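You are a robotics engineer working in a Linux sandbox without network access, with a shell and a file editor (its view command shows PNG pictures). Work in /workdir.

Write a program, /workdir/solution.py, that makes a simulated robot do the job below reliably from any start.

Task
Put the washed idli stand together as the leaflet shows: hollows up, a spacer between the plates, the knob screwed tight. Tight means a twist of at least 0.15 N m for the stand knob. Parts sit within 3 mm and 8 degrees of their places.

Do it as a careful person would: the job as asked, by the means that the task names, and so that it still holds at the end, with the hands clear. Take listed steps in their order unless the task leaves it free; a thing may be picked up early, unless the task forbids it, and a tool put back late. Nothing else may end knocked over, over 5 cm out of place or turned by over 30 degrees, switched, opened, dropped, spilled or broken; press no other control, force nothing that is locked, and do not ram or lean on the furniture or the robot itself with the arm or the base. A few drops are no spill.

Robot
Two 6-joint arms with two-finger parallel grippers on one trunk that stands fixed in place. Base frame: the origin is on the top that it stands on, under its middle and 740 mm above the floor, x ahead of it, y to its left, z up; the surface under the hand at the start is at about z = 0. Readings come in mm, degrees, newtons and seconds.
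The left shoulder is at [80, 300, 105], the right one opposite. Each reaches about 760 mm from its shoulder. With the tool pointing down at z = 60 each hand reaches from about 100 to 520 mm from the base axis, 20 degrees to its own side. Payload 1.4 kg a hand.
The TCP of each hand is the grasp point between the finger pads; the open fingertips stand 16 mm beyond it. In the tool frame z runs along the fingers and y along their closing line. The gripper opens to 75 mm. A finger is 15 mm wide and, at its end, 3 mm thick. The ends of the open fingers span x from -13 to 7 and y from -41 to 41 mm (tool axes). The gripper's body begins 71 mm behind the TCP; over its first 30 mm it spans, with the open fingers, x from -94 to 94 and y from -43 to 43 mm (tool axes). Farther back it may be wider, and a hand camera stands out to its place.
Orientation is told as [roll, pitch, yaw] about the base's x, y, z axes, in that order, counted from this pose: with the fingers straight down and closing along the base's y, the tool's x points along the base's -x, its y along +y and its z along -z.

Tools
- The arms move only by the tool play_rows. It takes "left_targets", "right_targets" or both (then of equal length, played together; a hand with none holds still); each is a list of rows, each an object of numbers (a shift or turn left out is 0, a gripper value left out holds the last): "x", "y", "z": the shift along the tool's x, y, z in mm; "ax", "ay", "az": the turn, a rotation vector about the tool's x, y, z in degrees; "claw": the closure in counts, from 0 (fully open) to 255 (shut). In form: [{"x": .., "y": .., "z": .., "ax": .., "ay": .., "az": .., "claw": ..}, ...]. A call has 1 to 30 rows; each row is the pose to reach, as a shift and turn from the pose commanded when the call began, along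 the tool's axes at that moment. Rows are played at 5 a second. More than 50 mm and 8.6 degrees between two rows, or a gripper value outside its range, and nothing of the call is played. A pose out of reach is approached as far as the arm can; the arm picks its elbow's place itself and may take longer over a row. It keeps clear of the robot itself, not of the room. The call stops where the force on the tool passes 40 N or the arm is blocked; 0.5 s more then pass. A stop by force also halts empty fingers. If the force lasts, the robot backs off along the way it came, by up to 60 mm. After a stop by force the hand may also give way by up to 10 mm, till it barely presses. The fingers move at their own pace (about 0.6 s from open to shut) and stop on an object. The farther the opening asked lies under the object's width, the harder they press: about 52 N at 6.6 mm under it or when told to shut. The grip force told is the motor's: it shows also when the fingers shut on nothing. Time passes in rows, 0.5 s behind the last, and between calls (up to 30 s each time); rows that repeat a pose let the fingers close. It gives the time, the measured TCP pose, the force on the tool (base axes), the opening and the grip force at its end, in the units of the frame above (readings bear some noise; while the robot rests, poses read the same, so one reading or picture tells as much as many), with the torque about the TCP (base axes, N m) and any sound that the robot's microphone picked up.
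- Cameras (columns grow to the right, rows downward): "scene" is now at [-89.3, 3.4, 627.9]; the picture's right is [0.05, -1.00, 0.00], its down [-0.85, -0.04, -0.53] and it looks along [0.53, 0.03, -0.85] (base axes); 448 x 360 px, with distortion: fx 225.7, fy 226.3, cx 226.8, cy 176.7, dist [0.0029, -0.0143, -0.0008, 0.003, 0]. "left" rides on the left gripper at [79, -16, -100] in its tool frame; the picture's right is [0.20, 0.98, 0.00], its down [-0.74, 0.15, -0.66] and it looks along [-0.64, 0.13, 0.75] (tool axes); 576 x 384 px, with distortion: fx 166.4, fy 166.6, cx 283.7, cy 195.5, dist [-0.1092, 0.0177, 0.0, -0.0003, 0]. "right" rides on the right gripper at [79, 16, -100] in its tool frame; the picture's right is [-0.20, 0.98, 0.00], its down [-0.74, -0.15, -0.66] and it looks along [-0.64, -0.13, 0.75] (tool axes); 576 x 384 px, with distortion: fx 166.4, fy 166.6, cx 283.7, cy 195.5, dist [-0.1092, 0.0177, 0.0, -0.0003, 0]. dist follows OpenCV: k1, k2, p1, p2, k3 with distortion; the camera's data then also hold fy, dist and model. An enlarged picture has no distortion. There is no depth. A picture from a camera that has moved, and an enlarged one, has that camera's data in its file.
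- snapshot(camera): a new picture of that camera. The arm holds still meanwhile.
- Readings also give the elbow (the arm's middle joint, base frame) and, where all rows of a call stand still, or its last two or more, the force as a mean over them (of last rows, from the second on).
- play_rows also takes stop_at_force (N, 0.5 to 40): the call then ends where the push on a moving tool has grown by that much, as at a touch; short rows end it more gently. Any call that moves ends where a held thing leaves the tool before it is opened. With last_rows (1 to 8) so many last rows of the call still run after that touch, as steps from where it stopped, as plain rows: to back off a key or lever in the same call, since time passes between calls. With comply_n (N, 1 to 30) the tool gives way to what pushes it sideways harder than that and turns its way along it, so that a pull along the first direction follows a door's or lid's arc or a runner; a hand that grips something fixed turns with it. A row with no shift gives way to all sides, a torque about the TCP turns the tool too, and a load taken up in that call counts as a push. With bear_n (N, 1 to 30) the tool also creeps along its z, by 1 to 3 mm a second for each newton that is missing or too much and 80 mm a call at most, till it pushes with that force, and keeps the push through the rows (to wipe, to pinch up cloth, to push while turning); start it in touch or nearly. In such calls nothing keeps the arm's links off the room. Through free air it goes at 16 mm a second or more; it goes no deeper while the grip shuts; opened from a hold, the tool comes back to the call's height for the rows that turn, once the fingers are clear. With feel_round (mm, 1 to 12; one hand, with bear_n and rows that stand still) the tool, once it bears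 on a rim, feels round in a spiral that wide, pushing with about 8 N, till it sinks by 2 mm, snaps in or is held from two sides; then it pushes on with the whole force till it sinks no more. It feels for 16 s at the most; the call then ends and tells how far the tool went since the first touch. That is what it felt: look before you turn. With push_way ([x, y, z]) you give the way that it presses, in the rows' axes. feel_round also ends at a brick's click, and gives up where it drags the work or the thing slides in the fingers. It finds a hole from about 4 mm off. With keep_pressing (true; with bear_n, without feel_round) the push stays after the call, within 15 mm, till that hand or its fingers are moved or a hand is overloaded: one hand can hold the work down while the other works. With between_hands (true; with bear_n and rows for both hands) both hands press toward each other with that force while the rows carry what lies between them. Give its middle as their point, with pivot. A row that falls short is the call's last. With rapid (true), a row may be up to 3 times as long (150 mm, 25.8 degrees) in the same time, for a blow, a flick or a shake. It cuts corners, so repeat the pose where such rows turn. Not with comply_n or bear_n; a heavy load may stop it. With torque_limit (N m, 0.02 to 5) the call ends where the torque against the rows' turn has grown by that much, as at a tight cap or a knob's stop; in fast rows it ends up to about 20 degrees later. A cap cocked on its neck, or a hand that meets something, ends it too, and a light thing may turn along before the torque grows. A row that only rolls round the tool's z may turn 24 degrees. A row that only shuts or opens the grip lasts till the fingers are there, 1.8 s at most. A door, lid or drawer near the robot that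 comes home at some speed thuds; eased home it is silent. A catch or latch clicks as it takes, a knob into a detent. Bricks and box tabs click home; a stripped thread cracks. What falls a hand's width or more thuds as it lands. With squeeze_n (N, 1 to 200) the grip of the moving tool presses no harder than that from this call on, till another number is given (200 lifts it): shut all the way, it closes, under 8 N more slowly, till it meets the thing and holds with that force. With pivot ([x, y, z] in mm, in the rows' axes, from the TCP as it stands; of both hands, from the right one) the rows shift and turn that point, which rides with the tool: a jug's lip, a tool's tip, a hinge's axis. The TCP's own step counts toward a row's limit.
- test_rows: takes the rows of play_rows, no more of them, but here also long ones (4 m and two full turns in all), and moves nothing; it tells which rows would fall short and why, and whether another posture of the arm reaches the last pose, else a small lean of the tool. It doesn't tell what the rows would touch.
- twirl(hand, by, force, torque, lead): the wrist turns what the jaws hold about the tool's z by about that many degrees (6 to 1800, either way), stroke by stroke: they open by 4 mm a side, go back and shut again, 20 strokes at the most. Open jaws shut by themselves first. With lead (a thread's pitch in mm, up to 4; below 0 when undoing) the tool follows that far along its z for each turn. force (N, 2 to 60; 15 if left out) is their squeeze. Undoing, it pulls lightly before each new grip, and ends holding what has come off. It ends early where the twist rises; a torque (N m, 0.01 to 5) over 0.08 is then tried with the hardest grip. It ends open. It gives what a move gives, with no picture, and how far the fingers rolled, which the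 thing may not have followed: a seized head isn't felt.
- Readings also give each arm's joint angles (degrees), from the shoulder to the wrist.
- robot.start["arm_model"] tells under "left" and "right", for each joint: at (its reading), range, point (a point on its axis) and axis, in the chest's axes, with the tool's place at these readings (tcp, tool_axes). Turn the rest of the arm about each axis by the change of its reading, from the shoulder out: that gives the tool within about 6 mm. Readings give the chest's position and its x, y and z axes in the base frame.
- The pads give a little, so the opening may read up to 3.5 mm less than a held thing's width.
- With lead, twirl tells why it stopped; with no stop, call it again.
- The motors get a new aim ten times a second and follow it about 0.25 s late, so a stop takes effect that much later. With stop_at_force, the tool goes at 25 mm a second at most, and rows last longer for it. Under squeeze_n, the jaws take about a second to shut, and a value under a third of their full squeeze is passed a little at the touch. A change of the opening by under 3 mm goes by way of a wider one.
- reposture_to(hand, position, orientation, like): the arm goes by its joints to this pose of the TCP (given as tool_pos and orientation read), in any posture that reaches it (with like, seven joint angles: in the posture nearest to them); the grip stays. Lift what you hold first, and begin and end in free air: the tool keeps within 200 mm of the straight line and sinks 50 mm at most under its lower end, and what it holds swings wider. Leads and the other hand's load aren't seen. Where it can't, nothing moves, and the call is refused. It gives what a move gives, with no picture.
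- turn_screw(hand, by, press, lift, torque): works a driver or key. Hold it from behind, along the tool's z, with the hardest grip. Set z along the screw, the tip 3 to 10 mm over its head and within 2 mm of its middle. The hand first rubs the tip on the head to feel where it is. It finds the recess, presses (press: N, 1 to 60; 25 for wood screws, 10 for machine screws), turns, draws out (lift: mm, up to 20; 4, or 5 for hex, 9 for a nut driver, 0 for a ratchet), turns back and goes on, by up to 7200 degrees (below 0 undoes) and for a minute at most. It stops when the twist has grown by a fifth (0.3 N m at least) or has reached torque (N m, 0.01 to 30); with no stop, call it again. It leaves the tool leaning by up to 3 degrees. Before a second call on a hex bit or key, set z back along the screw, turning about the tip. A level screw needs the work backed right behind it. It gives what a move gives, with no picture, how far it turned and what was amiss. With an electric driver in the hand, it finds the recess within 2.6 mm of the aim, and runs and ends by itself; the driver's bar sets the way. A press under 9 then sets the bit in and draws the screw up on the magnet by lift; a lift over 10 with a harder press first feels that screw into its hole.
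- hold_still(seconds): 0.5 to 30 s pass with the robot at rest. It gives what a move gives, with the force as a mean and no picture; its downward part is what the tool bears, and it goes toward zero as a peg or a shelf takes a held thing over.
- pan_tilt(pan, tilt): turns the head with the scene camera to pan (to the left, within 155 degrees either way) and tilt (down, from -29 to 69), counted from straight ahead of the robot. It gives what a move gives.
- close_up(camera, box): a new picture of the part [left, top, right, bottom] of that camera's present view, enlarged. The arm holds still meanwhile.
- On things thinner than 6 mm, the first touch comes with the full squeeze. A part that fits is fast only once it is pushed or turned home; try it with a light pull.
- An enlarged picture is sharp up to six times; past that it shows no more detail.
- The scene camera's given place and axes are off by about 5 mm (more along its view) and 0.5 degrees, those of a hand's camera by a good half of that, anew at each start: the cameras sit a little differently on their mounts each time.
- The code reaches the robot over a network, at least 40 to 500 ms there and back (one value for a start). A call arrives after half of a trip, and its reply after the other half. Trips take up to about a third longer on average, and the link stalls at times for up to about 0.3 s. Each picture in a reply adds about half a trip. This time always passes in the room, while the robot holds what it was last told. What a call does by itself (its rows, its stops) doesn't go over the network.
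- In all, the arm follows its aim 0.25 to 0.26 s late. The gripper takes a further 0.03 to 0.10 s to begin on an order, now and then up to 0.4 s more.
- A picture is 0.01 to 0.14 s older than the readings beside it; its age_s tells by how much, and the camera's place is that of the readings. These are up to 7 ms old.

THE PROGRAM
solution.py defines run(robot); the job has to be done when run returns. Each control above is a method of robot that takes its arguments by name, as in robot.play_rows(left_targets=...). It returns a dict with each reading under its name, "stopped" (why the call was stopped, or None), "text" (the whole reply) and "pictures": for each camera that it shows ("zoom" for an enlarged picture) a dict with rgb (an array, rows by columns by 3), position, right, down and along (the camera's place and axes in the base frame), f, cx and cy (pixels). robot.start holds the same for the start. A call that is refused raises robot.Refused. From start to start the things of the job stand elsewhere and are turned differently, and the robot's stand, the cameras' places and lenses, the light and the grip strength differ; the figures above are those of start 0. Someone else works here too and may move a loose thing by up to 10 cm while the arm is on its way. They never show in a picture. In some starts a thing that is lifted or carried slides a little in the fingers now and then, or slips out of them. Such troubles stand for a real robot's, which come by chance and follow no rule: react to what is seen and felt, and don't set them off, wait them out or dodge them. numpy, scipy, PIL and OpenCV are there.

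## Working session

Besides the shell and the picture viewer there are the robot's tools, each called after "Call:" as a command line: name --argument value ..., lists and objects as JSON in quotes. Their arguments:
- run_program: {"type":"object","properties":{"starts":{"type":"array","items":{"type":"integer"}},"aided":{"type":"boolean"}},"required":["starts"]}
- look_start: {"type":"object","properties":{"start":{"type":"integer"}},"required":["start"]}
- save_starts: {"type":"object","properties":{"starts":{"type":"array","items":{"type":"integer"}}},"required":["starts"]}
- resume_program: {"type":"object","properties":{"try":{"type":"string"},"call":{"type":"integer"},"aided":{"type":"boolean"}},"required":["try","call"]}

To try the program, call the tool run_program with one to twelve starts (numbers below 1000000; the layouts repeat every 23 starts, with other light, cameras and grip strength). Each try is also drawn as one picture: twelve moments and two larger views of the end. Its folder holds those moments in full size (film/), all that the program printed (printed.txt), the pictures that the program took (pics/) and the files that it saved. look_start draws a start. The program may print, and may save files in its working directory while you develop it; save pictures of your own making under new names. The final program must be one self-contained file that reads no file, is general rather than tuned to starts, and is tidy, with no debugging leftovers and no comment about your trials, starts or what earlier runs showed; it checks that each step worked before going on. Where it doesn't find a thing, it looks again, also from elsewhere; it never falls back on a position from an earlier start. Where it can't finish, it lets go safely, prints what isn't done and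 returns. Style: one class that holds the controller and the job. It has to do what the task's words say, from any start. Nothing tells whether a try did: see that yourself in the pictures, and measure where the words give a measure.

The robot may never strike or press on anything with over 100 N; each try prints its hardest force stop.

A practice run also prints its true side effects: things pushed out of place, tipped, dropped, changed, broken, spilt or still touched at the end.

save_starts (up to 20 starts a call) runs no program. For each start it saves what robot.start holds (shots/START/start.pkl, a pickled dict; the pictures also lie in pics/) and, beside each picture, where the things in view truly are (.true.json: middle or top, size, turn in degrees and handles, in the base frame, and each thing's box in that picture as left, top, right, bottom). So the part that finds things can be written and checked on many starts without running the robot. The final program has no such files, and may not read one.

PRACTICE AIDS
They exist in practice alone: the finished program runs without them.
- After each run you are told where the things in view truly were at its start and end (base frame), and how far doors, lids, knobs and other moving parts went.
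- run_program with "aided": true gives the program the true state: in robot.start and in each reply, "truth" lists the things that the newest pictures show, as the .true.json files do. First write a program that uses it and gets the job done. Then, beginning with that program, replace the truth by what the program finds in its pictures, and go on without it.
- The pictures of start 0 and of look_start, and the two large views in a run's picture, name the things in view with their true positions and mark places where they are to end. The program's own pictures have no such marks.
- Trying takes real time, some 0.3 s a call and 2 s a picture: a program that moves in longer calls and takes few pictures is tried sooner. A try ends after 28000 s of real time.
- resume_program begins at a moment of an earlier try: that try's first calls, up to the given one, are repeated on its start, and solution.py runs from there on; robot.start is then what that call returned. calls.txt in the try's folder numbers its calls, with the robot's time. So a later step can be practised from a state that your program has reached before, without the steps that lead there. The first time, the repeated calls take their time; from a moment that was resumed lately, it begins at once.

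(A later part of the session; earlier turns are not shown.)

View /workdir/v/m.png

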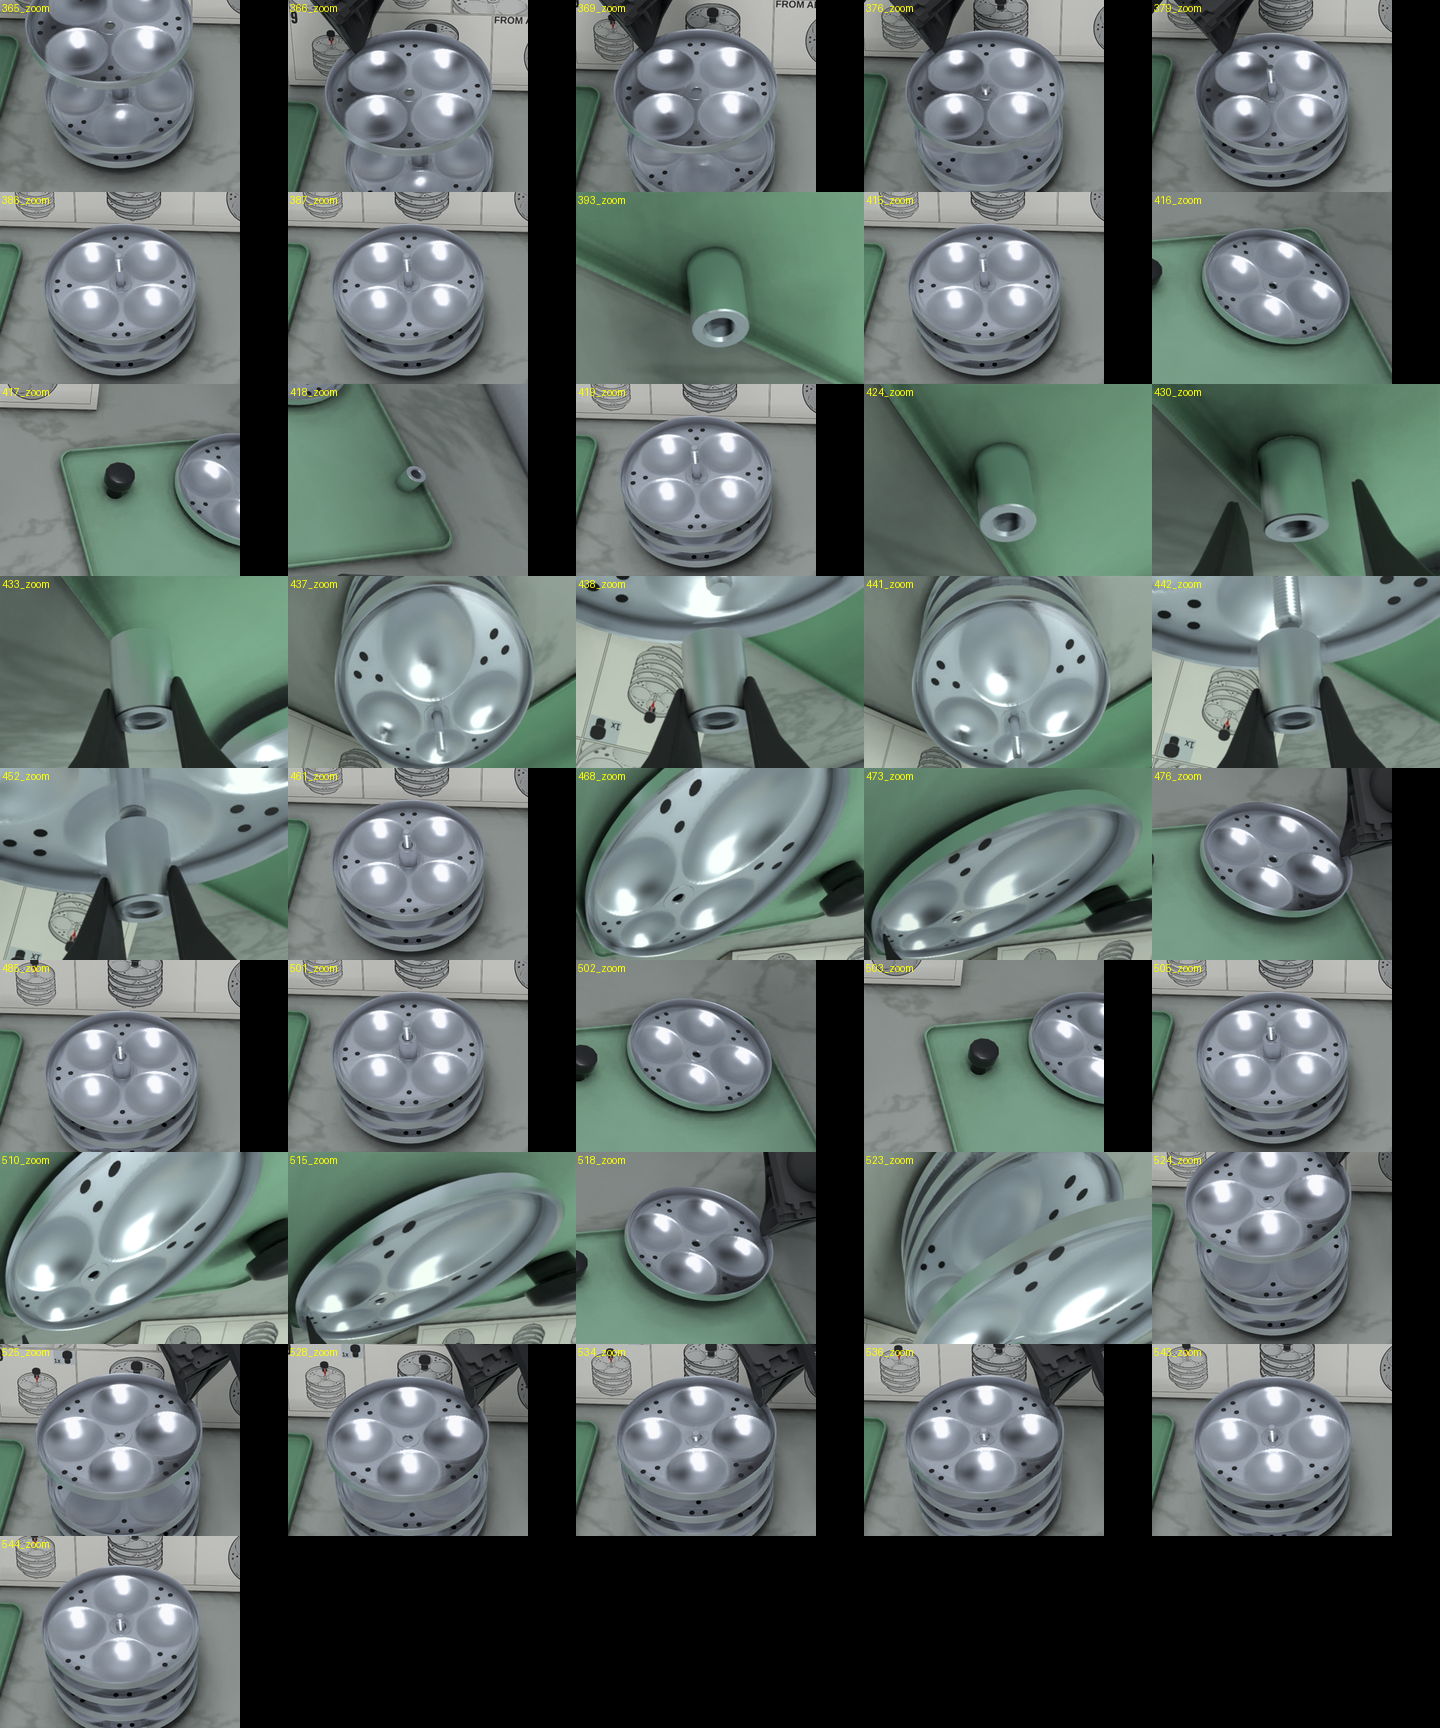

